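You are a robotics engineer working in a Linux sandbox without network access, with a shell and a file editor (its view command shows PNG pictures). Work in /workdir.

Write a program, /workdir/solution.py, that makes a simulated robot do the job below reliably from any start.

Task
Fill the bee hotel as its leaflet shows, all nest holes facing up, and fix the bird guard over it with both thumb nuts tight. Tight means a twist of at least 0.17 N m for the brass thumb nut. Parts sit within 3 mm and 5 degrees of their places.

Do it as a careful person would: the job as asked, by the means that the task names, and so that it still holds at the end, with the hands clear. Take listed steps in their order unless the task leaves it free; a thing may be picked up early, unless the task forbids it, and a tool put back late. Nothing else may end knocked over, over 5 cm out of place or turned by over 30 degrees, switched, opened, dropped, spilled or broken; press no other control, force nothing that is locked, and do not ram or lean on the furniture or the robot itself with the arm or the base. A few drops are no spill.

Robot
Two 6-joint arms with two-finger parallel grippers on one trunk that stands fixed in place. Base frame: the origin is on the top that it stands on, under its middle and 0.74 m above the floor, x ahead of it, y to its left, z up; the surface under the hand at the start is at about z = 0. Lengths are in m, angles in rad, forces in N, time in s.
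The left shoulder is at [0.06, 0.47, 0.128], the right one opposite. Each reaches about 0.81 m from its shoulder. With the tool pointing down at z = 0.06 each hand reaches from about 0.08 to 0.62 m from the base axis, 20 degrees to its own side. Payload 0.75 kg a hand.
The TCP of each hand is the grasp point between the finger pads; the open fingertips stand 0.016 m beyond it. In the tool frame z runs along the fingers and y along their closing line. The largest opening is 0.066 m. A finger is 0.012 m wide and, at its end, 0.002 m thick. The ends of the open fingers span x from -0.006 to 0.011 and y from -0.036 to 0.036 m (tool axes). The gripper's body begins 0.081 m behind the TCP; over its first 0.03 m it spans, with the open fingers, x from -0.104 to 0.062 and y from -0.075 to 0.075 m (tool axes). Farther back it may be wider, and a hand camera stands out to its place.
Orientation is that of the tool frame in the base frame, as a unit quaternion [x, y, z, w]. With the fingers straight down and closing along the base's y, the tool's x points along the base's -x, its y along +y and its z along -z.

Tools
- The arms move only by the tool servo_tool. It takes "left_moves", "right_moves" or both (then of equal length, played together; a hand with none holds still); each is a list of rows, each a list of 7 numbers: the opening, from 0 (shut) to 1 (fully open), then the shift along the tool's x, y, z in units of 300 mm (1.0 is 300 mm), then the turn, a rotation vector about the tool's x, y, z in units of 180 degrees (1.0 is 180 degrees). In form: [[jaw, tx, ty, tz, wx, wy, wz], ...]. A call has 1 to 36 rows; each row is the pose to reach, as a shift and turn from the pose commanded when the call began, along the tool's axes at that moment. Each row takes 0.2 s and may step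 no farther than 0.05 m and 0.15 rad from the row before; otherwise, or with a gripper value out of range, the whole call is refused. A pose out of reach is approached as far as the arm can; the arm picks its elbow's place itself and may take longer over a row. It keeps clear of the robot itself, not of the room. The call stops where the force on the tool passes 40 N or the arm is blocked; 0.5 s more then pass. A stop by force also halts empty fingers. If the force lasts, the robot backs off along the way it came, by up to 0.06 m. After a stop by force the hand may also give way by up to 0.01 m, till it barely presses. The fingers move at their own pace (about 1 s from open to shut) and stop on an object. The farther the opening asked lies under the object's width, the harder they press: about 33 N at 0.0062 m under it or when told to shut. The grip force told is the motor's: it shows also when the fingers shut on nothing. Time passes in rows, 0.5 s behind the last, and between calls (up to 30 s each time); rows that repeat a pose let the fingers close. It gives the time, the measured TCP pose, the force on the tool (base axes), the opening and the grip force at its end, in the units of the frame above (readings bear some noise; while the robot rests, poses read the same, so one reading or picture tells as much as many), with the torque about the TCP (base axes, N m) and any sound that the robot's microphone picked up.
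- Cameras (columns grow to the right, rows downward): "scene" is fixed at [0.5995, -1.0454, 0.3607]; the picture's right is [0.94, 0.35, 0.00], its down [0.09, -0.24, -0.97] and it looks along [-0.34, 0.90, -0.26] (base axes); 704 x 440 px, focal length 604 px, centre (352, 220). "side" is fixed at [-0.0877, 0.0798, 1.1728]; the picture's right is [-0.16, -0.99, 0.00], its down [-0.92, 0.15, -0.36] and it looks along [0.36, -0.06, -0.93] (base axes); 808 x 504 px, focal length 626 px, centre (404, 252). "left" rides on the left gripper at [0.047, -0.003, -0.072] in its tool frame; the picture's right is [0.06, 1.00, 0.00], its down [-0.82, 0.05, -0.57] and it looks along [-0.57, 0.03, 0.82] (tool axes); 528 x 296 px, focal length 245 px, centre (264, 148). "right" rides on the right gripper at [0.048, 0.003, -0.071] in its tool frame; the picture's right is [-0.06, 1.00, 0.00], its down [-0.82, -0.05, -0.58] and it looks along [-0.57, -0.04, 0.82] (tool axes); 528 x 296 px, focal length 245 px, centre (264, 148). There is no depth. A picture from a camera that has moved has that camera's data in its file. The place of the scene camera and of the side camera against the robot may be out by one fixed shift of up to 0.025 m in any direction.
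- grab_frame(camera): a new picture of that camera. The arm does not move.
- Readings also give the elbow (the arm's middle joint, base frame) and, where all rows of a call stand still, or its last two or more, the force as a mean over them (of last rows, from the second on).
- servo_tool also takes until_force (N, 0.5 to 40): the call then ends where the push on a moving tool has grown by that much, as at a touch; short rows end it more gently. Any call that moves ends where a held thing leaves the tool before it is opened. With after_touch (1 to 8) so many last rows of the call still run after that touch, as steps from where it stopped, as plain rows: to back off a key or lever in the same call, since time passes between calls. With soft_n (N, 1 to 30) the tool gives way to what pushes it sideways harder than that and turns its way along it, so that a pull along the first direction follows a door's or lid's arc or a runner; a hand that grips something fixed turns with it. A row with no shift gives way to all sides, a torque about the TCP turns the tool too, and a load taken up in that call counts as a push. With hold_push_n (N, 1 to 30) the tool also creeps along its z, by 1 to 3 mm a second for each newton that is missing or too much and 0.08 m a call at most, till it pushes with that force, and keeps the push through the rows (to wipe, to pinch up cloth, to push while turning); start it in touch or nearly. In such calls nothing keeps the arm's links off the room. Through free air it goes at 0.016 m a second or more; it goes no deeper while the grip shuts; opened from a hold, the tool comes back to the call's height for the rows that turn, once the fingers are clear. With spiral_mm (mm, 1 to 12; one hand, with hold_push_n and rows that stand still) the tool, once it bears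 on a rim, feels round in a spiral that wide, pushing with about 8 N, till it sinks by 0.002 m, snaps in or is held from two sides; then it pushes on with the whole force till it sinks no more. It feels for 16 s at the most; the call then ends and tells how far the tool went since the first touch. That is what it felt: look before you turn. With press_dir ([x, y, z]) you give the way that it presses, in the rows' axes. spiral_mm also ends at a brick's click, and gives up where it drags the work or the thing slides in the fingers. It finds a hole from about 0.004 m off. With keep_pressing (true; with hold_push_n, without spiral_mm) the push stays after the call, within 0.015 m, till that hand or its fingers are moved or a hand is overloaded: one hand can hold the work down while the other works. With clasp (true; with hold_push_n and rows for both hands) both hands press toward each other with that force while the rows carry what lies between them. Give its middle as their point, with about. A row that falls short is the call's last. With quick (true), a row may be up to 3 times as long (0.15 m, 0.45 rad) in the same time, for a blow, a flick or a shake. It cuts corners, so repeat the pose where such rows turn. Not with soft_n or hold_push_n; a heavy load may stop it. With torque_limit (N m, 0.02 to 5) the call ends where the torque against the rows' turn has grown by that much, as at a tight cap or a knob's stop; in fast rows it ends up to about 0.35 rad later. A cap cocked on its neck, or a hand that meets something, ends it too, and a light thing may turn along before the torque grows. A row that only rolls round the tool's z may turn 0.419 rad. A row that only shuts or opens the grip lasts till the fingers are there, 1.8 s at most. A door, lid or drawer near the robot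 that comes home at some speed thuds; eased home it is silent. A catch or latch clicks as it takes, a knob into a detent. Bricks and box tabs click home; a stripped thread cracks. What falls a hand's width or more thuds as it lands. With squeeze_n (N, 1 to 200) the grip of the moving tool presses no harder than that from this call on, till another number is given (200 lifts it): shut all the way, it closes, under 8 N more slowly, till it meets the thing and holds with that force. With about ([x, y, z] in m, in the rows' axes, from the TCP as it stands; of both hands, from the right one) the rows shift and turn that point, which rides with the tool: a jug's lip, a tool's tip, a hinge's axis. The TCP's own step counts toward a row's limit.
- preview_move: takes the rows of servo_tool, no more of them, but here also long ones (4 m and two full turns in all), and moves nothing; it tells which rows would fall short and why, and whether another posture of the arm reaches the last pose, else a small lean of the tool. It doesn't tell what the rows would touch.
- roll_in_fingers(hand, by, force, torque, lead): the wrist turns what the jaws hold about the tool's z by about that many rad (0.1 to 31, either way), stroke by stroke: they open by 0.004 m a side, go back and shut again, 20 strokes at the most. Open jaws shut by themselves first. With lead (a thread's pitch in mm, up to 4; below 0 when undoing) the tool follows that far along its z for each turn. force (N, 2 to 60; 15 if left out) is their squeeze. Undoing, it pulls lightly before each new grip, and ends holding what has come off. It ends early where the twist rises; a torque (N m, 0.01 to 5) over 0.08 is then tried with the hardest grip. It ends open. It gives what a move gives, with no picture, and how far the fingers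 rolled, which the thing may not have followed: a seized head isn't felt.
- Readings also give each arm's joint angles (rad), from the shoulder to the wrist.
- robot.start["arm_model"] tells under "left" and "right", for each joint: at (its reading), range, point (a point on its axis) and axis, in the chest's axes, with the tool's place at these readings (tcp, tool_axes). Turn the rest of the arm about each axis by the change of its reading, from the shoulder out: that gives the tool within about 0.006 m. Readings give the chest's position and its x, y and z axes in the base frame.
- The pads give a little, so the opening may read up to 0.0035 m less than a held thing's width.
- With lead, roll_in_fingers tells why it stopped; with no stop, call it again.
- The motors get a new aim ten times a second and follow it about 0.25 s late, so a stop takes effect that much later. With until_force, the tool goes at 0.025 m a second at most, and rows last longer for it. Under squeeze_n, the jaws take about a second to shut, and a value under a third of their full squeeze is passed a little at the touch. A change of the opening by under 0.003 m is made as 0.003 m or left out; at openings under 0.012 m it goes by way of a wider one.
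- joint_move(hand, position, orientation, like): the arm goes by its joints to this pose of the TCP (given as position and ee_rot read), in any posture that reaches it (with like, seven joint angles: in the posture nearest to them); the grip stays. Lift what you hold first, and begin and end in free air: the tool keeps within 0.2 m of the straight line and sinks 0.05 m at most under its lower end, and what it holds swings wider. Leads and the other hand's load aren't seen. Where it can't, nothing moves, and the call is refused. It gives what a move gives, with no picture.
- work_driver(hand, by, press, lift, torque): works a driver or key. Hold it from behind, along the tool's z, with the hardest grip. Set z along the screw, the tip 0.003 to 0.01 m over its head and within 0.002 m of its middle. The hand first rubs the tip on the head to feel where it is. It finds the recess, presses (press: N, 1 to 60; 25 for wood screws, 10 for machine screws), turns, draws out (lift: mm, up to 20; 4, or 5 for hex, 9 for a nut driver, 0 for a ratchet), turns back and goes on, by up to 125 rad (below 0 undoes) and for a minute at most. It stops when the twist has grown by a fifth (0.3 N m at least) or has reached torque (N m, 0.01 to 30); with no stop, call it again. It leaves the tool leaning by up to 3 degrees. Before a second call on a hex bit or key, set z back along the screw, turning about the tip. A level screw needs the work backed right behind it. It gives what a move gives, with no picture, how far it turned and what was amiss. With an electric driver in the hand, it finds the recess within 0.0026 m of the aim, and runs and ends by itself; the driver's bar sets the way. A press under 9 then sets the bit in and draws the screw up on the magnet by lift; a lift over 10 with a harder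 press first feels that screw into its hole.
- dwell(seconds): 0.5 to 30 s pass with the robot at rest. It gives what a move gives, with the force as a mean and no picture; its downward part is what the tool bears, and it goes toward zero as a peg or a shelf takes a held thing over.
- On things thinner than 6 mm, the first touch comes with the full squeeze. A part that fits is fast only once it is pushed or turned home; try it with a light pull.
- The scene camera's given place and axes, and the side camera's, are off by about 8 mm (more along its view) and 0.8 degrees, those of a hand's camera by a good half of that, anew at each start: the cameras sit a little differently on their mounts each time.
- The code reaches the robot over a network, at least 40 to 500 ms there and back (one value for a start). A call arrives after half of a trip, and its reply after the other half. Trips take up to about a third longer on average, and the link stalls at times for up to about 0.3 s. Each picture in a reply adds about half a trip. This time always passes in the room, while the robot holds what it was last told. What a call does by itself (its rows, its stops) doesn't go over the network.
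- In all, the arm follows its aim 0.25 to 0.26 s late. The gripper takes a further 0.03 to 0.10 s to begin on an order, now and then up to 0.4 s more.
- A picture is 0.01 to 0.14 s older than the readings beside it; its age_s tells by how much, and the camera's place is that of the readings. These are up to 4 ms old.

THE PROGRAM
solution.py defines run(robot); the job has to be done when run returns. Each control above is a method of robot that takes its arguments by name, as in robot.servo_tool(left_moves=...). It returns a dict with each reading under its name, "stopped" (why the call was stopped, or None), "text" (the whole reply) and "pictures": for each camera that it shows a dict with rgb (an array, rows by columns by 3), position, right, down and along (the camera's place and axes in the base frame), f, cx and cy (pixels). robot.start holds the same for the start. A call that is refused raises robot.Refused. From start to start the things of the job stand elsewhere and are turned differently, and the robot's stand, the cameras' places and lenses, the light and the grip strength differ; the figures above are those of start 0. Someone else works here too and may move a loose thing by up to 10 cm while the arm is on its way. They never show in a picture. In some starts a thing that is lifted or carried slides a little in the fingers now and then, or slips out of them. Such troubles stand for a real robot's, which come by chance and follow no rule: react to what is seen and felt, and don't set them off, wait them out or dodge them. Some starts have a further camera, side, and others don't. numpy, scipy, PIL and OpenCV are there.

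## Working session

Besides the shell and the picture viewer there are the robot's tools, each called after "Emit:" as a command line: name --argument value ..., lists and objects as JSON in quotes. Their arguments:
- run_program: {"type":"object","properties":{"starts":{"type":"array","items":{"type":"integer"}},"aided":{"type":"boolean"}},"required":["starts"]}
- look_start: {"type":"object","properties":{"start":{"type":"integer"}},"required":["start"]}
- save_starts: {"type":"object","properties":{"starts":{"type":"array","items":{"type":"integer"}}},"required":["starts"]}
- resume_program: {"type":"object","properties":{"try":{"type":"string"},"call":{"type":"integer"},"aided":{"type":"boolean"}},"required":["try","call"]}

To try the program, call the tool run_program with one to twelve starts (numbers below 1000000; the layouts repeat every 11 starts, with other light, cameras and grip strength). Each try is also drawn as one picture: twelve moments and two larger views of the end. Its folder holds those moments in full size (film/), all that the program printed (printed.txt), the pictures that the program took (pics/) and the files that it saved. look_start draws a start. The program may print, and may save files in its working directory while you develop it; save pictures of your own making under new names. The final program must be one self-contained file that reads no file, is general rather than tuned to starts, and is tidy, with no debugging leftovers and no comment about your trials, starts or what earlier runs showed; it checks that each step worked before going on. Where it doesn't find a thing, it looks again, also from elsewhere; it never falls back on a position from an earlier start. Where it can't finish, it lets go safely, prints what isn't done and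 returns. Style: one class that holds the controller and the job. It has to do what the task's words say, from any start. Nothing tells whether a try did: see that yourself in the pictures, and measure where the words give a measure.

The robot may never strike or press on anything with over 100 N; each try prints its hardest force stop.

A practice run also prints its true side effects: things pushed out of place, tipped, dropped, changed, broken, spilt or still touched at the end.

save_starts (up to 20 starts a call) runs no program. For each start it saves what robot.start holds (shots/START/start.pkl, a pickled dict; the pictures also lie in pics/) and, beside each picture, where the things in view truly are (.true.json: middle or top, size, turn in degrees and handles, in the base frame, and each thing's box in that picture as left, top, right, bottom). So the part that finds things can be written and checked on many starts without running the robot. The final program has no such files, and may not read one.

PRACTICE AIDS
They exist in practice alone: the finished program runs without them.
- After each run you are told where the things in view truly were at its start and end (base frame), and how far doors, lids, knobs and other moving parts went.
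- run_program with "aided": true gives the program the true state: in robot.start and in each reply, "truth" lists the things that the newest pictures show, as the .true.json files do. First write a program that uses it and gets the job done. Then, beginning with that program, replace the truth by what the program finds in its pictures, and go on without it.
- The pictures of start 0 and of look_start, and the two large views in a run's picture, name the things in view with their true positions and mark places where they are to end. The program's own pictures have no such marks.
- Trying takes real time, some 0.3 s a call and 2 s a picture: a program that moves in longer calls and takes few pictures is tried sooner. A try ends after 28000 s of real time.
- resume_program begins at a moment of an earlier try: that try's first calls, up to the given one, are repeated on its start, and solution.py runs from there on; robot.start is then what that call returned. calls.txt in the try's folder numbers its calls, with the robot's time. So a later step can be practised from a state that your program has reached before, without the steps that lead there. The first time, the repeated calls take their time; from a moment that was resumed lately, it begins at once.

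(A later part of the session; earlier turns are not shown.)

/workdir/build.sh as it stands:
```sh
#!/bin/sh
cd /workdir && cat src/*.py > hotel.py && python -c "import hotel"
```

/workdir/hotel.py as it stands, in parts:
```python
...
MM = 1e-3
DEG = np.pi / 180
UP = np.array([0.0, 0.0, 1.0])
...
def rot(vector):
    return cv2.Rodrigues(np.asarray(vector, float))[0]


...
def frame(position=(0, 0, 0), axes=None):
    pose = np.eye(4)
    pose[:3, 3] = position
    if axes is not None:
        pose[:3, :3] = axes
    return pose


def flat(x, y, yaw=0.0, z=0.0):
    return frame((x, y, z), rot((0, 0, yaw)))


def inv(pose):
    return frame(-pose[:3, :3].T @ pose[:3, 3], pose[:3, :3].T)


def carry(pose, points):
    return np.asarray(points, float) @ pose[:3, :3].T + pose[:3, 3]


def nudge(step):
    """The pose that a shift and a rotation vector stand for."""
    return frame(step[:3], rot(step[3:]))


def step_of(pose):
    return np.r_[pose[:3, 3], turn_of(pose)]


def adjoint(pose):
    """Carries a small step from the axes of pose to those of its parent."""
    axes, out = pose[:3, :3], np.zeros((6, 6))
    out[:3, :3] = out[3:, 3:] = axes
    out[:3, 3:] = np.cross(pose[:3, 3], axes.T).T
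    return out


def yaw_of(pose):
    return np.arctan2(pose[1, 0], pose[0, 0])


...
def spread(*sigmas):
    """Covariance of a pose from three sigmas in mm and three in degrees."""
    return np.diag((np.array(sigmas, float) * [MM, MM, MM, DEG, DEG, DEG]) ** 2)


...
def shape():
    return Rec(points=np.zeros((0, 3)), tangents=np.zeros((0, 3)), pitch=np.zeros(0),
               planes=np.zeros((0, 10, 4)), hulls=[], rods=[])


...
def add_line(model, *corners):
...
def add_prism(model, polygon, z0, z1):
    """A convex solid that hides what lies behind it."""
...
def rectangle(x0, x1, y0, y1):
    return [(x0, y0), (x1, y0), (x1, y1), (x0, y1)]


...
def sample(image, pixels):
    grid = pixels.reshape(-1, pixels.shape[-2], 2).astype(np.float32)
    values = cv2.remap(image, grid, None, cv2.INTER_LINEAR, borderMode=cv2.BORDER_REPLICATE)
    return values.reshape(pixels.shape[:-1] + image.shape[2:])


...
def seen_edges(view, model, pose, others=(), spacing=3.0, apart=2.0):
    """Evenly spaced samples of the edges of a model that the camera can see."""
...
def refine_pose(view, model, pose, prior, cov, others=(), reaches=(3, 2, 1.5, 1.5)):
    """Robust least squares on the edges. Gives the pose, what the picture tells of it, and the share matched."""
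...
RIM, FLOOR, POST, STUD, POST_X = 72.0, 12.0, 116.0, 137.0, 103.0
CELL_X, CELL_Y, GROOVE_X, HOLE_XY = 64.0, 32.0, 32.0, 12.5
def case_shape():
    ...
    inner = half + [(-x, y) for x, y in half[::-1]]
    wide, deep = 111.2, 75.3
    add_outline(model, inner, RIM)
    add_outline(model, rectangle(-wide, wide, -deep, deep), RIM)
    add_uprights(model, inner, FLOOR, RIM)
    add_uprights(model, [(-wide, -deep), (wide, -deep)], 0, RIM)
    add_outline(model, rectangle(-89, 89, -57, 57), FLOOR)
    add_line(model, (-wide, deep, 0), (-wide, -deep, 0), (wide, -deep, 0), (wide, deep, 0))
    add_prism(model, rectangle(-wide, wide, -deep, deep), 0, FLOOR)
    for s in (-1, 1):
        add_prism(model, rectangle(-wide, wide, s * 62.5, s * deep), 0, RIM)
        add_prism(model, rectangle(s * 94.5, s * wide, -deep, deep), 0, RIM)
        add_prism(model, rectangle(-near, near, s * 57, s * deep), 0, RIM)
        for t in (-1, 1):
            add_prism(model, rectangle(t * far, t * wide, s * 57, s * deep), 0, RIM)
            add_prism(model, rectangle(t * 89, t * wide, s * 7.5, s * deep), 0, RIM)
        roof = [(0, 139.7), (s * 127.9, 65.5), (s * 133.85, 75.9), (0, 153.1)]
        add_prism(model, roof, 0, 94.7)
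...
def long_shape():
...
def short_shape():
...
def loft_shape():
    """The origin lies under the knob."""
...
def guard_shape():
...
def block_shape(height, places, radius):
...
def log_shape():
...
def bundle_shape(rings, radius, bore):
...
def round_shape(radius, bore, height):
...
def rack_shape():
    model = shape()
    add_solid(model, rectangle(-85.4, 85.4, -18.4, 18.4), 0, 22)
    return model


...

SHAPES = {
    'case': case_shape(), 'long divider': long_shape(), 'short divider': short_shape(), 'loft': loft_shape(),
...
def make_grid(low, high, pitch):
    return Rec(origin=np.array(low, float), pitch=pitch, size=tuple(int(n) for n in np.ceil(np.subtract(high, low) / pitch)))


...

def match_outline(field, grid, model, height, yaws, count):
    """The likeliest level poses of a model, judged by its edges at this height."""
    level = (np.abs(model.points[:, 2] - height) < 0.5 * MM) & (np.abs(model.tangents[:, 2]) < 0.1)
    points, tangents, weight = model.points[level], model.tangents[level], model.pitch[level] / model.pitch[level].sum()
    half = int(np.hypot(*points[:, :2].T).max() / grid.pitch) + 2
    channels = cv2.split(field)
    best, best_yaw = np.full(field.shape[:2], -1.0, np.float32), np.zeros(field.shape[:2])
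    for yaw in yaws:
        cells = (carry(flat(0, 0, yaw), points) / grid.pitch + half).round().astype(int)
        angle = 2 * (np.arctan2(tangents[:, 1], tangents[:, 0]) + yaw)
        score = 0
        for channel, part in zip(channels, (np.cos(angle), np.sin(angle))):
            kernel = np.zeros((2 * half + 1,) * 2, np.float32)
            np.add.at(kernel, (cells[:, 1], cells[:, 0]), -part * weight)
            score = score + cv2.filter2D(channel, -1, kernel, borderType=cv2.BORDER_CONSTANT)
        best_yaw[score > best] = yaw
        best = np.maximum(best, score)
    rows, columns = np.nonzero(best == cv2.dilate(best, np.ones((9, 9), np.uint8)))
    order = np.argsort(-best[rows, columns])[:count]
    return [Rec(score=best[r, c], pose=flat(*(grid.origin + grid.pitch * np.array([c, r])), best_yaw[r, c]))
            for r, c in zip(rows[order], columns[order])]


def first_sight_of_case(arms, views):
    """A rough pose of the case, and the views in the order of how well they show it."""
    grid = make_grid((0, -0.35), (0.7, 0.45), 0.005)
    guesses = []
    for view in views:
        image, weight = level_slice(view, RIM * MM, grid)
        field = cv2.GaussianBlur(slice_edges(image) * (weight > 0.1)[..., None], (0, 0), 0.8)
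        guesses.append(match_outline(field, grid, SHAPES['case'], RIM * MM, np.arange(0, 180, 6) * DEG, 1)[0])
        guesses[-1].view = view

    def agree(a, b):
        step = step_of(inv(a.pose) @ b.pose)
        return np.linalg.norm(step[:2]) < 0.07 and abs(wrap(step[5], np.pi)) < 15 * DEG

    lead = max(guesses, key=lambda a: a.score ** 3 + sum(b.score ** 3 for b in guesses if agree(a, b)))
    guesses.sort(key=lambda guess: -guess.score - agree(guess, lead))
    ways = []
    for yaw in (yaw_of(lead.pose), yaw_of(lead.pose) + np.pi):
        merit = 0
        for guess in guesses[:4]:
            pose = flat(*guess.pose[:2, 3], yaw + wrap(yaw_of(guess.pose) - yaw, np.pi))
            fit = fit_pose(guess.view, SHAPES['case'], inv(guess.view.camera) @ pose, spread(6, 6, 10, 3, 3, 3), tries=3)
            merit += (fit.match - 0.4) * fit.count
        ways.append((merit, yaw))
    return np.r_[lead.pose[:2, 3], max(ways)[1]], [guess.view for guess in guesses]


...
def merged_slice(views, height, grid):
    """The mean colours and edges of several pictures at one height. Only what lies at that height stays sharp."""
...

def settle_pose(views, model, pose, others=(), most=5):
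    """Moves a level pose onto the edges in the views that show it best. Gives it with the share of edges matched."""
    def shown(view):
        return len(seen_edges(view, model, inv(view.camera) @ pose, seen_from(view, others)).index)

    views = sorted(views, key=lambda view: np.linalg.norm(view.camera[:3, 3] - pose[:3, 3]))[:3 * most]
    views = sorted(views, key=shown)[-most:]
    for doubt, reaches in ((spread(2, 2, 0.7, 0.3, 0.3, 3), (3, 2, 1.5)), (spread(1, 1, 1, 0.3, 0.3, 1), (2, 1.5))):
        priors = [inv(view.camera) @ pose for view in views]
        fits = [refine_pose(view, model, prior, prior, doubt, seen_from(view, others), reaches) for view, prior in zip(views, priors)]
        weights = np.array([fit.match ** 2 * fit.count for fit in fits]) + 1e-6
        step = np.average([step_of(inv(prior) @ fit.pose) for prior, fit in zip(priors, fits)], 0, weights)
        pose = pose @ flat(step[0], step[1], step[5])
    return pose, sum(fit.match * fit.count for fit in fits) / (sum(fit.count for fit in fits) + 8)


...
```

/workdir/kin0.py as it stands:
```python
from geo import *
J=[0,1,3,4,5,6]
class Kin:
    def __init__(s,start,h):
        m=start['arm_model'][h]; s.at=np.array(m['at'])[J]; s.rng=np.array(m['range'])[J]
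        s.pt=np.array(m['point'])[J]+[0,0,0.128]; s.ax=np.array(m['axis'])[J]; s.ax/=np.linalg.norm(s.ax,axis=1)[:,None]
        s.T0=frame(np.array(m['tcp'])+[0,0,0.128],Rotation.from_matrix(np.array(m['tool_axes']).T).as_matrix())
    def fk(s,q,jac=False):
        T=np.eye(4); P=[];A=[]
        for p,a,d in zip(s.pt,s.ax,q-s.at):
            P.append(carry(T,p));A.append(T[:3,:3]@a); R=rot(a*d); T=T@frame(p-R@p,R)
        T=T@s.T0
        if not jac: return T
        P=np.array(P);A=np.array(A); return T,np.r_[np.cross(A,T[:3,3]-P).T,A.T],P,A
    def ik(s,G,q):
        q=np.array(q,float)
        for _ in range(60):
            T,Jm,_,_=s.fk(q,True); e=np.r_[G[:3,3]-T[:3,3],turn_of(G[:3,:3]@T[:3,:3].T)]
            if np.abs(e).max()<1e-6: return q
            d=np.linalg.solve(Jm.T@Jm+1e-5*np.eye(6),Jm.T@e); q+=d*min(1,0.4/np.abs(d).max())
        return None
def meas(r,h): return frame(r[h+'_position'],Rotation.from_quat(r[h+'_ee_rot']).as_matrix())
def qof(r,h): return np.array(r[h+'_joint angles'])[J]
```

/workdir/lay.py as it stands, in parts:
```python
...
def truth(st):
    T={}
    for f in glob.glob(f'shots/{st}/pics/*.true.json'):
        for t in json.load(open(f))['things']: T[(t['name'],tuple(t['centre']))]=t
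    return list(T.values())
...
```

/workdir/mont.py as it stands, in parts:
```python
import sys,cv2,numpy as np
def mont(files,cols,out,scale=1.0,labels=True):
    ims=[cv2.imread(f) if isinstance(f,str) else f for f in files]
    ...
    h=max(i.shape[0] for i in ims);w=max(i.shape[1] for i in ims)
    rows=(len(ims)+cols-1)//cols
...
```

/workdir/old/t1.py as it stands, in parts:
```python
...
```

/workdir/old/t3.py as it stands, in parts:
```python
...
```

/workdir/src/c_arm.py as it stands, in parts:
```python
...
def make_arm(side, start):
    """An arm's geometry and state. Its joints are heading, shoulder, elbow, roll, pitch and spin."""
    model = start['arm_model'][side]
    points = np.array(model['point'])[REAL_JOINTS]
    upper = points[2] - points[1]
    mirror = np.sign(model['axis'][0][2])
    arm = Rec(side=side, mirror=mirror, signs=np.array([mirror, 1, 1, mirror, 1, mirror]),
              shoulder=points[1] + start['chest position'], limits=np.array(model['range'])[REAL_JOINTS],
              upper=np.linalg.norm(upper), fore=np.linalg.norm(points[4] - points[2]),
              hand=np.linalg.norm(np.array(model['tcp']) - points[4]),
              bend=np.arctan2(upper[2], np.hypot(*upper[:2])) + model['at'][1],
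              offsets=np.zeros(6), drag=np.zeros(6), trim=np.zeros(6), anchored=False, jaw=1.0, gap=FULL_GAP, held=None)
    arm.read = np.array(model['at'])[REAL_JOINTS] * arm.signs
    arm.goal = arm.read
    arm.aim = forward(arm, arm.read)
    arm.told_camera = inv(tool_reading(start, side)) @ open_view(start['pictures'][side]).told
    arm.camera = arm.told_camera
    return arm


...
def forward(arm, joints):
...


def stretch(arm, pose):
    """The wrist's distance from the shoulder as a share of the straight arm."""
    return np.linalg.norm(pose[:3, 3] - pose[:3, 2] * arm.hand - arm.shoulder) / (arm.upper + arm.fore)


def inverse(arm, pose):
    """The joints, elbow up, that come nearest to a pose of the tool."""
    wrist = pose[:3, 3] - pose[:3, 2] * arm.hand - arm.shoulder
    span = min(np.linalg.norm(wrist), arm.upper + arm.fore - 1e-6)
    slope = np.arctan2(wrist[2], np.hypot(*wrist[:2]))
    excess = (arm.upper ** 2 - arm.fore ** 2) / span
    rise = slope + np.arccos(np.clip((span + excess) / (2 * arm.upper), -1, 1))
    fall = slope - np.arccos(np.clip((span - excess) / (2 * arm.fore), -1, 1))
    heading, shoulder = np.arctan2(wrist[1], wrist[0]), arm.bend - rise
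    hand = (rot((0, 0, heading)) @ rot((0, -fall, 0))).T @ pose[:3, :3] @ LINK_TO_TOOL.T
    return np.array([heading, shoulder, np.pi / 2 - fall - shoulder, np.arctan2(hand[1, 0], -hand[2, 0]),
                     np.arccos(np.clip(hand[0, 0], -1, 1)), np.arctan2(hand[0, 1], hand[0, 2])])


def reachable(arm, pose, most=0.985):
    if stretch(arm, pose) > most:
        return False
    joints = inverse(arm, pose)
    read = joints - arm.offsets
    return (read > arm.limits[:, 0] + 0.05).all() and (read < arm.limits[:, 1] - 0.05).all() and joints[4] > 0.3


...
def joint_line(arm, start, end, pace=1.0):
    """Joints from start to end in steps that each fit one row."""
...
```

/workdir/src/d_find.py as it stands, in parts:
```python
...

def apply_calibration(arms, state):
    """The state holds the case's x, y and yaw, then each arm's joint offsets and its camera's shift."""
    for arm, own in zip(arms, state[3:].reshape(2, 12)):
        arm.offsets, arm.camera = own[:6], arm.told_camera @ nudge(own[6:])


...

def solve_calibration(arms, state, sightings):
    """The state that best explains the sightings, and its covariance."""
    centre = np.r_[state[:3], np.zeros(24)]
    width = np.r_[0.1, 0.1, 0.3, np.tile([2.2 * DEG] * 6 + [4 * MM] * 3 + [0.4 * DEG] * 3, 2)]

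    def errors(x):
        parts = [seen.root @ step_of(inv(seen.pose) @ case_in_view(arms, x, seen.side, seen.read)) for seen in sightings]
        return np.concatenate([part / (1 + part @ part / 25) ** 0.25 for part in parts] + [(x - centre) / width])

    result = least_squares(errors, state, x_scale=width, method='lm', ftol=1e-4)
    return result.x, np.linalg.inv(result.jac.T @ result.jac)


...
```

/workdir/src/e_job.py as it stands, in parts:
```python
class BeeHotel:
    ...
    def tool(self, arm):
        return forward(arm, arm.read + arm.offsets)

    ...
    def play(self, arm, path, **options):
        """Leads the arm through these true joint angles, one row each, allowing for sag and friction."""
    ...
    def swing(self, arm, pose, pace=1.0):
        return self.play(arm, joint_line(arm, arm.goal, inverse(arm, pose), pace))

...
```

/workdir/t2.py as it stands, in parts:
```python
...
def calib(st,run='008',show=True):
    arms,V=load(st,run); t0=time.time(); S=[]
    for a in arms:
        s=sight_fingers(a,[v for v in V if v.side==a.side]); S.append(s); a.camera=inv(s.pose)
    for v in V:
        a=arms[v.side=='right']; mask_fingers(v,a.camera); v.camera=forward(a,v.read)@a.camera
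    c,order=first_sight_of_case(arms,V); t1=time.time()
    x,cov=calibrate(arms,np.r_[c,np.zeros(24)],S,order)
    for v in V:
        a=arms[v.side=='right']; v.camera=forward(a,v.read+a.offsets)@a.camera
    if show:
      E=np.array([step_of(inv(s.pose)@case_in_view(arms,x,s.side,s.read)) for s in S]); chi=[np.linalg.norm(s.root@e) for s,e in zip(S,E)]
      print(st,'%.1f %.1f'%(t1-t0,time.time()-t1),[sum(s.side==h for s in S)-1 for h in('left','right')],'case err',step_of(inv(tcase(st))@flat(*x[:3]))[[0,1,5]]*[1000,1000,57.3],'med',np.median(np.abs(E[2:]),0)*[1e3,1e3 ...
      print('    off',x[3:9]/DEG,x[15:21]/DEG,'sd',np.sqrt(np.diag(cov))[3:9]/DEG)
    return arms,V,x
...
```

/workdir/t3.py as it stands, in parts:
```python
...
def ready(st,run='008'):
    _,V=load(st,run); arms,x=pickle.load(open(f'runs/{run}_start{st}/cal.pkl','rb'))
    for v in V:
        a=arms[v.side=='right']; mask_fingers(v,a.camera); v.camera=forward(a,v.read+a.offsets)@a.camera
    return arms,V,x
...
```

```bash
cd /workdir && python - <<'E'
import re
def sub(f,a,b,n=1):
    s=open(f).read(); assert a in s,(f,a); open(f,'w').write(s.replace(a,b) if n==0 else s.replace(a,b,n))
f='src/d_find.py'
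s=open(f).read()
i=s.index('def apply_calibration'); j=s.index('def solve_calibration')
s=s[:i]+'''def arm_errors(arm, state):
    """The state holds the case's x, y and yaw, then for each arm its joint offsets, its camera's place and its foot's."""
    own = state[3:].reshape(2, 17)[int(arm.side == 'right')]
    foot = frame(arm.shoulder) @ nudge(np.r_[own[12:], 0]) @ frame(-arm.shoulder)
    return own[:6], arm.told_camera @ nudge(own[6:12]), foot


def case_in_view(arms, state, side, read):
    arm = arms[side == 'right']
    offsets, camera, foot = arm_errors(arm, state)
    if read is None:
        return inv(camera)
    return inv(foot @ forward(arm, read + offsets) @ camera) @ flat(*state[:3])


'''+s[j:]
open(f,'w').write(s)
sub(f,"np.r_[state[:3], np.zeros(24)]","np.r_[state[:3], np.zeros(34)]")
sub(f,"    width = np.r_[0.1, 0.1, 0.3, np.tile([2.2 * DEG] * 6 + [4 * MM] * 3 + [0.4 * DEG] * 3, 2)]",
"""    own = np.r_[np.array([1.5, 0.6, 0.6, 2.8, 2.2, 2.2]) * DEG, [4 * MM] * 3, [0.4 * DEG] * 3, 6 * MM, 6 * MM, 2 * MM, [0.25 * DEG] * 2]
    width = np.r_[0.1, 0.1, 0.3, own, own]""")
sub(f,"    apply_calibration(arms, state)\n    return state, cov","    for arm in arms:\n        arm.offsets, arm.camera, arm.foot = arm_errors(arm, state)\n    return state, cov")
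f='src/c_arm.py'
sub(f,"offsets=np.zeros(6), drag","offsets=np.zeros(6), foot=np.eye(4), drag")
sub(f,'''def reachable(arm, pose, most=0.985):
    if stretch(arm, pose) > most:
        return False
    joints = inverse(arm, pose)
''','''def tool_at(arm, joints):
    """Where the tool truly is at these true joint angles."""
    return arm.foot @ forward(arm, joints)


def joints_for(arm, pose):
    return inverse(arm, inv(arm.foot) @ pose)


def reachable(arm, pose, most=0.985):
    if stretch(arm, pose) > most:
        return False
    joints = joints_for(arm, pose)
''')
sub(f,"    return np.linalg.norm(pose[:3, 3] - pose[:3, 2] * arm.hand - arm.shoulder) / (arm.upper + arm.fore)",
"    wrist = pose[:3, 3] - pose[:3, 2] * arm.hand\n    return np.linalg.norm(wrist - carry(arm.foot, arm.shoulder)) / (arm.upper + arm.fore)")
open(f,'a').write('''

def eased(start, path, rest=0):
    """The path with its last step drawn out, so that the arm doesn't run on."""
    before = path[-2] if len(path) > 1 else start
    return path[:-1] + [before + (path[-1] - before) * share for share in [0.6, 0.9] + [1.0] * (1 + rest)]
''')
f='src/e_job.py'
sub(f,"return forward(arm, arm.read + arm.offsets)","return tool_at(arm, arm.read + arm.offsets)")
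sub(f,"return self.play(arm, joint_line(arm, arm.goal, inverse(arm, pose), pace))","return self.play(arm, eased(arm.goal, joint_line(arm, arm.goal, joints_for(arm, pose), pace), 2))")
sub('t2.py',"np.zeros(24)","np.zeros(34)")
sub('t2.py',"v.camera=forward(a,v.read+a.offsets)@a.camera","v.camera=tool_at(a,v.read+a.offsets)@a.camera")
sub('t2.py',"x[15:21]/DEG,'sd',np.sqrt(np.diag(cov))[3:9]/DEG","x[20:26]/DEG,'foot',x[15:18]*1e3,x[18:20]/DEG,x[32:35]*1e3,x[35:37]/DEG")
sub('t3.py',"v.camera=forward(a,v.read+a.offsets)@a.camera","v.camera=tool_at(a,v.read+a.offsets)@a.camera")
E
./build.sh; python t2.py
```

```text
0 3.7 6.3 [9, 12] case err [ 2.56  6.38 -0.46] med [0.07 0.15 0.14 0.02 0.03 0.02] chi [0.9 1.  0.7 1.6]
    off [-0.87  0.05 -0.24  1.06 -3.77 -3.57] [-1.5  -0.16  0.33  2.58 -0.17 -0.94] foot [-2.31  1.27  2.31] [0.09 0.24] [ 2.31 -1.27  1.06] [0.15 0.07]
1 3.6 5.0 [10, 7] case err [ 2.3  -3.43 -0.07] med [0.1  0.19 0.14 0.06 0.02 0.03] chi [0.9 0.7 0.9 2.3]
    off [ 0.22 -0.37  0.65  0.08 -0.05 -2.4 ] [-1.    0.12  0.19  4.02  0.13  0.21] foot [-0.76  2.43  2.07] [0.06 0.12] [ 0.76 -2.43  0.45] [ 0.21 -0.42]
2 3.7 5.8 [13, 7] case err [ 0.56 -1.18  0.67] med [0.11 0.15 0.11 0.03 0.04 0.03] chi [1.  0.7 0.8 1.2]
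    off [ 0.94 -0.29  0.4  -1.9   0.58  0.19] [ 0.79  0.18  0.07 -1.64 -1.59  1.3 ] foot [1.68 0.65 2.07] [0.01 0.12] [-1.68 -0.65  1.2 ] [-0.19 -0.28]
3 3.9 9.6 [12, 10] case err [-5.89 -2.27  0.5 ] med [0.43 0.6  0.23 0.13 0.06 0.07] chi [ 2.   0.7  2.5 10.5]
    off [-0.36 -0.33  0.5   2.77  0.54 -0.28] [-0.68 -0.42 -0.16  3.22 -0.69 -1.96] foot [-1.02  0.81  2.31] [0.06 0.4 ] [ 1.02 -0.81  1.08] [0.12 0.49]
4 3.9 8.2 [12, 11] case err [-1.55 -0.33  0.01] med [0.25 0.15 0.22 0.05 0.03 0.04] chi [1.  1.3 1.3 3.9]
    off [-0.9  -0.1   0.2   1.58 -1.36 -0.55] [-1.67 -0.31 -0.58  3.77  3.3  -0.85] foot [-2.5  2.   1.9] [0.06 0.19] [ 2.51 -1.99  0.28] [0.07 0.49]
5 3.7 4.7 [9, 9] case err [-3.72 -0.79 -0.55] med [0.08 0.09 0.11 0.03 0.04 0.02] chi [0.7 0.8 0.6 1. ]
    off [-0.59 -0.03 -0.01  1.41  0.53 -0.33] [-0.18  0.34  0.12  0.12  1.65 -1.81] foot [-0.75  0.01  0.27] [0.04 0.06] [ 0.75 -0.01  1.27] [-0.2  -0.34]
6 3.4 7.2 [12, 10] case err [-0.06 -6.93  1.36] med [0.14 0.2  0.18 0.05 0.04 0.02] chi [1.  1.3 1.2 2.1]
    off [ 1.04 -0.3   0.05 -0.13  2.22 -1.47] [-0.11  0.01  0.32  2.81 -2.66 -0.26] foot [0.92 1.06 0.63] [-0.11  0.33] [-0.91 -1.06  2.42] [-0.12 -0.29]
7 3.7 7.8 [12, 9] case err [-0.03  1.68  0.32] med [0.3  0.2  0.2  0.07 0.06 0.05] chi [1.2 0.9 1.3 5.4]
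    off [-1.53 -0.16  0.59  4.83 -1.59 -4.79] [ 0.69  0.01  0.38 -1.77 -1.35 -0.34] foot [-0.83 -2.08  2.38] [0.24 0.09] [0.83 2.08 0.67] [-0.07 -0.13]
8 3.8 7.0 [12, 11] case err [ 1.84 -4.36  0.5 ] med [0.23 0.31 0.16 0.06 0.05 0.04] chi [1.4 1.1 1.4 3.1]
    off [ 1.21  0.15 -0.43 -3.51  2.25 -0.1 ] [ 0.7  -0.07  0.31 -1.31 -0.64  0.  ] foot [1.87 2.28 1.24] [0.02 0.19] [-1.86 -2.28  1.91] [0.13 0.16]
9 3.4 5.8 [12, 8] case err [-0.21 -0.36  0.39] med [0.05 0.11 0.16 0.03 0.03 0.01] chi [1.4 1.2 0.7 1.4]
    off [ 1.01  0.04  0.55 -3.06 -0.61 -0.29] [ 0.29  0.11  0.27 -0.62 -0.94 -1.8 ] foot [1.27 1.62 1.56] [ 0.02 -0.36] [-1.27 -1.61  0.97] [-0.05 -0.14]
10 3.5 6.8 [12, 12] case err [ 2.72 -3.84  0.12] med [0.13 0.14 0.14 0.03 0.04 0.02] chi [1.1 1.  1.  1.6]
    off [ 0.38 -0.17  0.28  0.09  0.14  0.11] [-0.05 -0.45  0.44  1.83 -2.14 -1.29] foot [0.32 1.61 1.73] [0.17 0.03] [-0.32 -1.61  1.51] [0.14 0.39]
```

```bash
cd /workdir
cat > t6.py <<'E'
from t3 import *
from mont import mont
out=[]
for st in range(11):
    arms,V,x=ready(st); del V[15:17]
    g=make_grid((0.40,-0.12),(0.78,0.72),0.002); col,F=merged_slice(V,0.002,g)
    out.append(np.rot90(col[:,:,::-1].transpose(1,0,2),2).astype(np.uint8))
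mont(out,3,'v/a.png')
E
python t6.py
```

```text
(no output)
```

View /workdir/v/a.png

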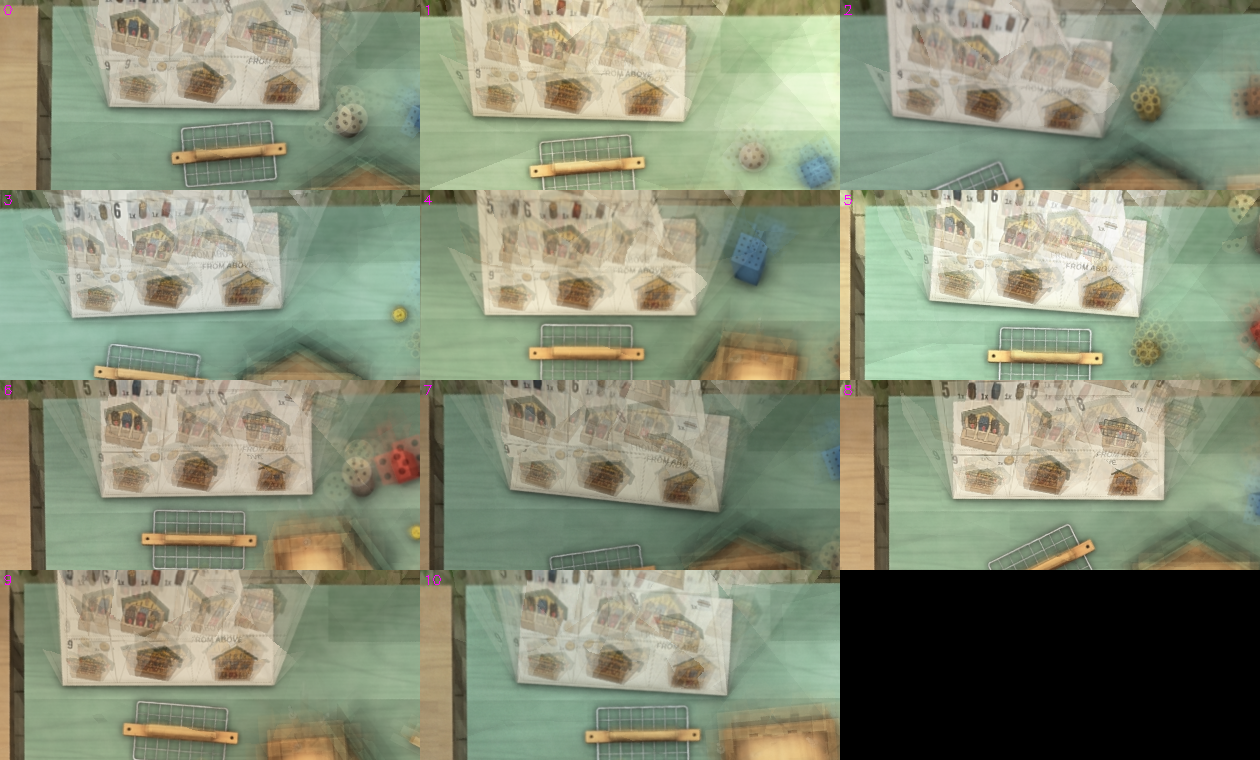

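```bash
cd /workdir && cat > ed.py <<'E'
def sub(f,a,b,n=1):
    f='/workdir/'+f; s=open(f).read(); assert a in s,(f,a); open(f,'w').write(s.replace(a,b) if n==0 else s.replace(a,b,n))
def between(f,a,b,new):
    f='/workdir/'+f; s=open(f).read(); i=s.index(a); j=s.index(b,i+1) if b else len(s); open(f,'w').write(s[:i]+new+s[j:])
E
python - <<'E'
from ed import *
between('src/b_parts.py','SHAPES = {',None,'''def leaflet_shape(slope=52 * DEG):
    """A wedge whose z runs along the front edge, y up and x away from the reader."""
    model = shape()
    x, y = 297 * np.cos(slope), 297 * np.sin(slope)
    add_prism(model, [(0, 0), (x, 0), (x, y)], -210, 210)
    add_line(model, (0, 0.6, -210), (0, 0.6, 210), (x, y + 0.6, 210), (x, y + 0.6, -210), (0, 0.6, -210))
    return model


def define(model, level, folds, hue=None, count=1, rest=np.eye(4)):
    """A kind of thing: it is sought by its edges at the height level, and looks the same folds times in a turn."""
    corners = np.concatenate(model.hulls)
    return Rec(model=model, level=level * MM, folds=folds, hue=hue, count=count, rest=rest, height=corners[:, 2].max())


KINDS = {
    'case': define(case_shape(), RIM, 1),
    'leaflet': define(leaflet_shape(), 0.6, 1, rest=frame(axes=rot((np.pi / 2, 0, 0)))),
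    'long divider': define(long_shape(), 60, 2),
    'short divider': define(short_shape(), 60, 2, count=2),
    'loft': define(loft_shape(), 55, 1),
    'guard': define(guard_shape(), 6, 2),
    'rack': define(rack_shape(), 22, 2),
    'tube holder': define(block_shape(76, (-HOLE_XY, HOLE_XY), 6.2), 76, 4),
    'oak block': define(block_shape(80, (-15, 0, 15), 3.4), 80, 4),
    'blue block': define(block_shape(80, (-16.5, -5.5, 5.5, 16.5), 1.7), 80, 4),
    'birch log': define(log_shape(), 80, 6),
    'bamboo bundle': define(bundle_shape([(6, 15.55)], 7.9, 4.5), 80, 6),
    'reed bundle': define(bundle_shape([(6, 9.4), (12, 18.7)], 4.8, 2.6), 80, 6),
    'tube': define(round_shape(6, 3.4, 84), 84, 24, count=4),
    'nut': define(round_shape(12, 2.5, 10), 10, 24, count=2)}
CASE = KINDS['case'].model


def make_thing(name, pose):
    return Rec(name=name, kind=KINDS[name], model=KINDS[name].model, pose=pose, seat=None)
''')
sub('src/b_parts.py',"    add_prism(model, rectangle(-wide, wide, -deep, deep), 0, FLOOR)\n","    add_prism(model, [(-wide, -deep), (wide, -deep), (wide, deep), (0, 139.7), (-wide, deep)], 0, FLOOR)\n")
sub('src/d_find.py',"SHAPES['case']","CASE",0)
between('src/d_find.py','def match_outline','    half = int(','''def match_outline(field, grid, kind, yaws, count):
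    """The likeliest level poses of a kind of thing, judged by its edges at one height."""
    points, tangents = carry(kind.rest, kind.model.points), kind.model.tangents @ kind.rest[:3, :3].T
    level = (np.abs(points[:, 2] - kind.level) < 0.5 * MM) & (np.abs(tangents[:, 2]) < 0.1)
    points, tangents, weight = points[level], tangents[level], kind.model.pitch[level] / kind.model.pitch[level].sum()
''')
sub('src/d_find.py',"best_yaw[r, c]))\n","best_yaw[r, c]) @ kind.rest)\n")
sub('src/d_find.py',"match_outline(field, grid, CASE, RIM * MM, np","match_outline(field, grid, KINDS['case'], np")
between('src/d_find.py','def settle_pose',None,'''def in_own_axes(pose, cov):
    """A covariance in the room's axes, put into the axes of a thing."""
    turn = adjoint(frame(axes=pose[:3, :3].T))
    return turn @ cov @ turn.T


def seen_from(view, things):
    return [(thing.model, inv(view.camera) @ thing.pose) for thing in things]


def settle_pose(views, model, pose, others=(), most=5):
    """Moves a level pose onto the edges in the views that show it best. Gives it with the share of edges matched."""
    def shown(view):
        return len(seen_edges(view, model, inv(view.camera) @ pose, seen_from(view, others)).index)

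    views = sorted(views, key=lambda view: np.linalg.norm(view.camera[:3, 3] - pose[:3, 3]))[:3 * most]
    views = sorted(views, key=shown)[-most:]
    for doubt, reaches in ((spread(2, 2, 0.7, 0.3, 0.3, 3), (3, 2, 1.5)), (spread(1, 1, 1, 0.3, 0.3, 1), (2, 1.5))):
        priors = [inv(view.camera) @ pose for view in views]
        fits = [refine_pose(view, model, prior, prior, in_own_axes(pose, doubt), seen_from(view, others), reaches)
                for view, prior in zip(views, priors)]
        weights = np.array([fit.match ** 2 * fit.count for fit in fits]) + 1e-6
        pose = kept_level(pose, np.average([step_of(inv(prior) @ fit.pose) for prior, fit in zip(priors, fits)], 0, weights))
    return pose, sum(fit.match * fit.count for fit in fits) / (sum(fit.count for fit in fits) + 8)


def kept_level(pose, step):
    """The pose after that part of a step, given in its own axes, which slides and turns it on the table."""
    shift, turn = step.reshape(2, 3) @ pose[:3, :3].T
    return frame(pose[:3, 3] + shift * (1 - UP), rot(turn * UP) @ pose[:3, :3])


def tint(colours, grid, thing):
    """The hue in degrees and the saturation of a thing's top."""
    points = carry(thing.pose, thing.model.points)
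    points = points[np.abs(points[:, 2] - thing.kind.level) < MM, :2]
    points = np.concatenate([points.mean(0) + (points - points.mean(0)) * share for share in (0.55, 0.7, 0.85)])
    colour = np.median(sample(colours, (points - grid.origin) / grid.pitch), 0)
    return cv2.cvtColor(colour[None, None] / 255, cv2.COLOR_RGB2HSV)[0, 0, :2]


def overlap(thing, other):
    """Whether the two would have to stand in the same place."""
    def inside(a, b):
        corners = carry(a.pose, np.concatenate(a.model.hulls))
        points = (corners.mean(0) + (corners - corners.mean(0)) * np.array([0, 0.4, 0.7])[:, None, None]).reshape(-1, 3)
        points[:, 2] = 0.25 * MM
        return clearance(solids([b]), np.c_[points, np.zeros(len(points))]) < 0
    return inside(thing, other) or inside(other, thing)


def find_things(views, wanted, known, low=(0.02, -0.68), high=(0.76, 0.66)):
    """Seeks the wanted things, given by their names, on the table between low and high."""
    slices, guesses = {}, []
    for name in set(wanted):
        kind = KINDS[name]
        radius = np.linalg.norm(kind.model.points[:, :2], axis=1).max()
        grid = make_grid(low, high, 0.00125 if radius < 0.04 else 0.002 if radius < 0.2 else 0.004)
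        if (kind.level, grid.pitch) not in slices:
            slices[kind.level, grid.pitch] = merged_slice(views, kind.level, grid)
        colours, field = slices[kind.level, grid.pitch]
        yaws = np.arange(0, 2 * np.pi / kind.folds, 1.8 * grid.pitch / radius)
        tried = 0
        for guess in match_outline(field, grid, kind, yaws, 40):
            thing = make_thing(name, guess.pose)
            if tried < 3 + wanted.count(name) and not any(overlap(thing, other) for other in known):
                tried += 1
                thing.pose, thing.match = settle_pose(views, kind.model, guess.pose, known)
                thing.score, thing.tint = guess.score, tint(colours, grid, thing)
                guesses.append(thing)
    found, wanted = [], list(wanted)
    for thing in sorted(guesses, key=lambda guess: -guess.match - 0.5 * guess.score):
        if thing.name in wanted and not any(overlap(thing, other) for other in found):
            found.append(thing)
            wanted.remove(thing.name)
    return found, guesses
''')
open('src/c_arm.py','a').write('''

# ---------------------------------------------------------------- clearances

def solids(things):
    """The faces of all convex pieces of these things, in the room's axes."""
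    planes = [np.zeros((0, 10, 4))]
    for thing in things:
        normals = thing.model.planes[..., :3] @ thing.pose[:3, :3].T
        planes.append(np.dstack([normals, thing.model.planes[..., 3] + normals @ thing.pose[:3, 3]]))
    return np.concatenate(planes)


def clearance(planes, balls):
    """The least room between the solids and some balls (centre and radius)."""
    middle = balls[:, :3].mean(0)
    extent = (np.linalg.norm(balls[:, :3] - middle, axis=1) + balls[:, 3]).max()
    planes = planes[(planes[..., :3] @ middle - planes[..., 3]).max(1) < extent + 0.03]
    if not len(planes):
        return 0.03
    return min(0.03, ((planes[..., :3] @ balls[:, :3].T - planes[..., 3:]).max(1) - balls[:, 3]).min())
''')
E
./build.sh; cat > t4.py <<'E'
from t3 import *
NM={'loft':'lacewing loft','guard':'bird guard','rack':'card nest tube'}
W=[k for k,v in KINDS.items() if k not in('case','tube') for _ in range(v.count)]
import hotel
for st in map(int,sys.argv[1:]):
    arms,V,x=ready(st); del V[15:17]; t0=time.time(); TR=truth(st)
    F,G=find_things(V,W,[make_thing('case',flat(*x[:3]))]); s=''
    for t in sorted(F,key=lambda t:t.name):
        k=t.name; T=[u for u in TR if NM.get(k,k) in u['name']]; d=min([np.linalg.norm(t.pose[:2,3]-u['centre'][:2]) for u in T]+[9])
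        s+=' %s %.2f/%.2f h%.0f,%.1f%s'%(k[:4],t.score,t.match,*t.tint,'' if d<.025 else ' (%.0f,%.0f,%.0f)'%(*t.pose[:2,3]*1000,yaw_of(t.pose)/DEG) if not T else ' WRONG')
    print(st,'%.0fs'%(time.time()-t0),s)
    if st<2:
      t=[t for t in F if t.name=='leaflet'][0]; print([(a,round(settle_pose(V,leaflet_shape(a*DEG),t.pose)[1],2)) for a in range(44,66,2)])
E
python t4.py 0 1 2 3 4 5 6 7 8 9 10
```

```text
0 21s  bamb 0.91/0.90 h47,0.5 birc 0.93/0.89 h47,0.2 blue 0.76/0.96 h203,0.4 guar 0.67/0.87 h34,0.5 leaf 0.95/0.69 h37,0.3 (547,646,89) loft 0.80/0.89 h48,0.6 long 0.82/0.93 h49,0.2 nut 0.76/0.65 h48,0.6 (167,-367,11) nut 0.67/0.70 h49,0.6 (399,-252,0) oak  0.84/0.95 h27,0.5 rack 0.80/0.86 h37,0.3 reed 0.69/0.93 h36,0.5 shor 0.93/0.94 h49,0.2 shor 0.91/0.94 h47,0.2 tube 0.91/0.96 h9,0.6
[(44, np.float32(0.66)), (46, np.float32(0.67)), (48, np.float32(0.67)), (50, np.float32(0.69)), (52, np.float32(0.69)), (54, np.float32(0.7)), (56, np.float32(0.66)), (58, np.float32(0.67)), (60, np.float32(0.67)), (62, np.float32(0.7)), (64, np.float32(0.71))]
1 22s  bamb 0.92/0.86 h54,0.2 birc 0.88/0.81 h51,0.1 blue 0.77/0.94 h192,0.3 guar 0.70/0.92 h39,0.5 loft 0.85/0.88 h51,0.5 long 0.86/0.93 h49,0.2 nut 0.68/0.59 h55,0.4 (93,-91,11) nut 0.58/0.60 h57,0.3 (383,-290,11) oak  0.77/0.91 h39,0.4 rack 0.81/0.86 h47,0.3 reed 0.56/0.89 h42,0.5 shor 0.90/0.88 h58,0.1 shor 0.89/0.78 h55,0.0 tube 0.84/0.77 h16,0.5Traceback (most recent call last):
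  File "/workdir/t4.py", line 13, in <module>
    t=[t for t in F if t.name=='leaflet'][0]; print([(a,round(settle_pose(V,leaflet_shape(a*DEG),t.pose)[1],2)) for a in range(44,66,2)])
      ~~~~~~~~~~~~~~~~~~~~~~~~~~~~~~~~~~~^^^
IndexError: list index out of range
```

```bash
cd /workdir && python - <<'E'
from ed import *
sub('src/b_parts.py',"(x, y + 0.6, -210), (0, 0.6, -210))\n","(x, y + 0.6, -210), (0, 0.6, -210))\n    for z in (-210, 210):\n        add_line(model, (0, 0.6, z), (40, 0.6, z))\n")
sub('src/d_find.py','''def find_things(views, wanted, known, low=(0.02, -0.68), high=(0.76, 0.66)):''','''def find_leaflet(views):
    """The leaflet stands behind the work and faces the robot."""
    kind, grid = KINDS['leaflet'], make_grid((0.35, -0.6), (0.7, 0.75), 0.004)
    guesses = match_outline(merged_slice(views, kind.level, grid)[1], grid, kind, np.arange(-25, 25, 1.2) * DEG, 5)
    pose, match = max((settle_pose(views, kind.model, guess.pose) for guess in guesses), key=lambda fit: fit[1])
    return [make_thing('leaflet', pose)] * bool(match > 0.5)


def find_things(views, wanted, known, low=(0.02, -0.66), high=(0.76, 0.62)):''')
sub('src/d_find.py',"0.00125 if radius < 0.04 else 0.002 if radius < 0.2 else 0.004","0.00125 if radius < 0.04 else 0.002")
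sub('t4.py',"not in('case','tube')","not in('case','tube','leaflet')")
sub('t4.py',"F,G=find_things(V,W,[make_thing('case',flat(*x[:3]))]); s=''","LF=find_leaflet(V); F,G=find_things(V,W,[make_thing('case',flat(*x[:3]))]+LF); s='leaf %s'%[(*(t.pose[:2,3]*1000).round().tolist(),round(yaw_of(t.pose)/DEG)) for t in LF]")
sub('t4.py',"t=[t for t in F if t.name=='leaflet'][0]; print([(a,round(settle_pose(V,leaflet_shape(a*DEG),t.pose)[1],2)) for a in range(44,66,2)])","print(np.array([settle_pose(V,leaflet_shape(a*DEG),LF[0].pose)[1] for a in range(44,66,2)]))")
E
./build.sh; (python t4.py 0 1 2 3 4 5 > /tmp/a.txt & python t4.py 6 7 8 9 10 > /tmp/b.txt; wait; cat /tmp/a.txt /tmp/b.txt)
```

```text
0 22s leaf [(640.0, -203.0, -1)] bamb 0.91/0.90 h47,0.5 birc 0.93/0.89 h47,0.2 blue 0.76/0.96 h203,0.4 guar 0.67/0.87 h34,0.5 loft 0.80/0.89 h48,0.6 long 0.82/0.93 h49,0.2 nut 0.76/0.65 h48,0.6 (167,-367,11) nut 0.67/0.70 h49,0.6 (399,-252,0) oak  0.84/0.95 h27,0.5 rack 0.80/0.86 h37,0.3 reed 0.69/0.93 h36,0.5 shor 0.93/0.94 h49,0.2 shor 0.91/0.94 h47,0.2 tube 0.91/0.96 h9,0.6
[0.67 0.67 0.69 0.68 0.68 0.69 0.7  0.68 0.69 0.69 0.69]
1 17s leaf [(542.0, 405.0, -2)] bamb 0.92/0.86 h54,0.2 birc 0.88/0.81 h51,0.1 blue 0.77/0.94 h192,0.3 guar 0.70/0.92 h39,0.5 loft 0.85/0.88 h51,0.5 long 0.86/0.93 h49,0.2 nut 0.68/0.59 h55,0.4 (93,-91,11) nut 0.58/0.60 h57,0.3 (383,-290,11) oak  0.77/0.91 h39,0.4 rack 0.81/0.86 h47,0.3 reed 0.56/0.89 h42,0.5 shor 0.90/0.88 h58,0.1 shor 0.89/0.78 h55,0.0 tube 0.84/0.77 h16,0.5
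[0.66 0.65 0.65 0.7  0.75 0.81 0.87 0.93 0.89 0.94 0.79]
2 23s leaf [(526.0, 408.0, -6)] bamb 0.91/0.85 h47,0.4 birc 0.90/0.85 h48,0.3 blue 0.73/0.91 h210,0.5 guar 0.71/0.84 h30,0.5 loft 0.83/0.87 h46,0.7 long 0.83/0.92 h40,0.3 nut 0.86/0.55 h54,0.5 (216,-341,11) nut 0.77/0.46 h48,0.6 (260,-50,11) oak  0.76/0.91 h26,0.4 rack 0.81/0.86 h34,0.3 reed 0.61/0.88 h34,0.4 shor 0.92/0.93 h50,0.2 shor 0.89/0.92 h51,0.2 tube 0.86/0.85 h6,0.6
3 24s leaf [(534.0, 365.0, 3)] bamb 0.84/0.91 h51,0.4 birc 0.77/0.91 h55,0.2 blue 0.63/0.96 h203,0.4 guar 0.71/0.92 h37,0.4 loft 0.84/0.90 h54,0.5 long 0.83/0.91 h50,0.2 nut 0.61/0.76 h50,0.6 (82,-127,11) nut 0.67/0.70 h53,0.6 (529,-81,11) oak  0.71/0.97 h28,0.4 rack 0.80/0.91 h40,0.3 reed 0.77/0.89 h40,0.4 shor 0.87/0.95 h58,0.1 shor 0.86/0.93 h57,0.1 tube 0.82/0.95 h8,0.6
4 24s leaf [(530.0, 380.0, 0)] bamb 0.89/0.93 h52,0.4 birc 0.85/0.91 h44,0.4 blue 0.73/0.95 h206,0.4 guar 0.68/0.91 h34,0.5 loft 0.84/0.89 h51,0.6 long 0.56/0.90 h49,0.3 nut 0.68/0.80 h48,0.7 (177,-204,11) nut 0.69/0.78 h52,0.5 (102,-187,11) oak  0.81/0.94 h28,0.5 rack 0.78/0.89 h43,0.3 reed 0.71/0.94 h37,0.5 shor 0.92/0.96 h58,0.2 shor 0.94/0.95 h57,0.2 tube 0.87/0.97 h9,0.6
5 23s leaf [(542.0, 331.0, -5)] bamb 0.93/0.90 h55,0.4 birc 0.88/0.84 h47,0.4 blue 0.78/0.97 h204,0.4 guar 0.70/0.91 h42,0.4 loft 0.85/0.89 h58,0.5 long 0.82/0.92 h57,0.1 nut 0.76/0.73 h51,0.6 (523,-464,11) nut 0.66/0.70 h50,0.7 (55,-79,11) oak  0.83/0.97 h29,0.4 rack 0.80/0.89 h41,0.4 reed 0.84/0.93 h39,0.5 shor 0.92/0.96 h54,0.2 shor 0.90/0.96 h54,0.2 tube 0.88/0.90 h10,0.6
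6 21s leaf [(548.0, 304.0, 1)] bamb 0.86/0.90 h49,0.3 birc 0.91/0.84 h43,0.3 blue 0.63/0.88 h210,0.4 guar 0.69/0.90 h33,0.5 loft 0.83/0.88 h49,0.6 long 0.82/0.94 h55,0.2 nut 0.69/0.80 h48,0.6 (473,-116,11) nut 0.63/0.55 h46,0.7 (581,-273,11) oak  0.77/0.95 h24,0.5 rack 0.81/0.88 h40,0.3 reed 0.51/0.87 h33,0.5 shor 0.91/0.95 h51,0.2 shor 0.87/0.92 h48,0.1 tube 0.85/0.76 h7,0.6
7 17s leaf [(538.0, 333.0, -6)] bamb 0.91/0.91 h49,0.5 birc 0.91/0.87 h42,0.4 blue 0.73/0.89 h207,0.5 guar 0.65/0.88 h33,0.5 loft 0.85/0.89 h54,0.5 long 0.88/0.93 h45,0.3 nut 0.73/0.64 h46,0.7 (371,-412,11) nut 0.63/0.67 h45,0.7 (448,-317,11) oak  0.73/0.92 h28,0.5 rack 0.78/0.86 h39,0.4 reed 0.56/0.90 h36,0.5 shor 0.91/0.93 h47,0.3 shor 0.88/0.93 h44,0.3 tube 0.87/0.83 h8,0.7
8 22s leaf [(541.0, 279.0, 0)] bamb 0.86/0.87 h46,0.4 birc 0.86/0.88 h49,0.3 blue 0.75/0.94 h204,0.4 guar 0.72/0.93 h34,0.5 loft 0.86/0.89 h58,0.4 long 0.82/0.94 h55,0.1 nut 0.64/0.64 h46,0.7 (159,-195,11) nut 0.64/0.60 h48,0.6 (364,-196,11) oak  0.76/0.93 h25,0.5 rack 0.75/0.87 h37,0.4 reed 0.62/0.90 h33,0.5 shor 0.92/0.93 h50,0.2 shor 0.89/0.94 h51,0.2 tube 0.88/0.83 h8,0.7
9 24s leaf [(549.0, 384.0, 0)] bamb 0.88/0.93 h47,0.5 birc 0.90/0.90 h43,0.3 blue 0.80/0.95 h208,0.4 guar 0.67/0.85 h31,0.5 loft 0.84/0.89 h46,0.7 long 0.86/0.95 h54,0.2 nut 0.73/0.72 h48,0.6 (69,-276,-0) nut 0.64/0.73 h48,0.7 (137,-228,11) oak  0.88/0.92 h27,0.5 rack 0.80/0.90 h37,0.4 reed 0.61/0.94 h35,0.5 shor 0.92/0.94 h54,0.2 shor 0.93/0.88 h52,0.2 tube 0.90/0.93 h10,0.6
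10 24s leaf [(535.0, 206.0, -3)] bamb 0.56/0.56 h37,0.2 birc 0.92/0.89 h49,0.2 blue 0.74/0.94 h204,0.4 guar 0.68/0.86 h38,0.4 loft 0.82/0.89 h50,0.6 long 0.85/0.93 h59,0.2 nut 0.69/0.75 h52,0.6 (571,-342,11) nut 0.84/0.67 h53,0.5 (159,-300,11) oak  0.84/0.96 h28,0.5 rack 0.78/0.90 h38,0.3 reed 0.87/0.90 h37,0.4 shor 0.92/0.95 h55,0.2 shor 0.91/0.94 h53,0.2 tube 0.90/0.94 h8,0.6
```

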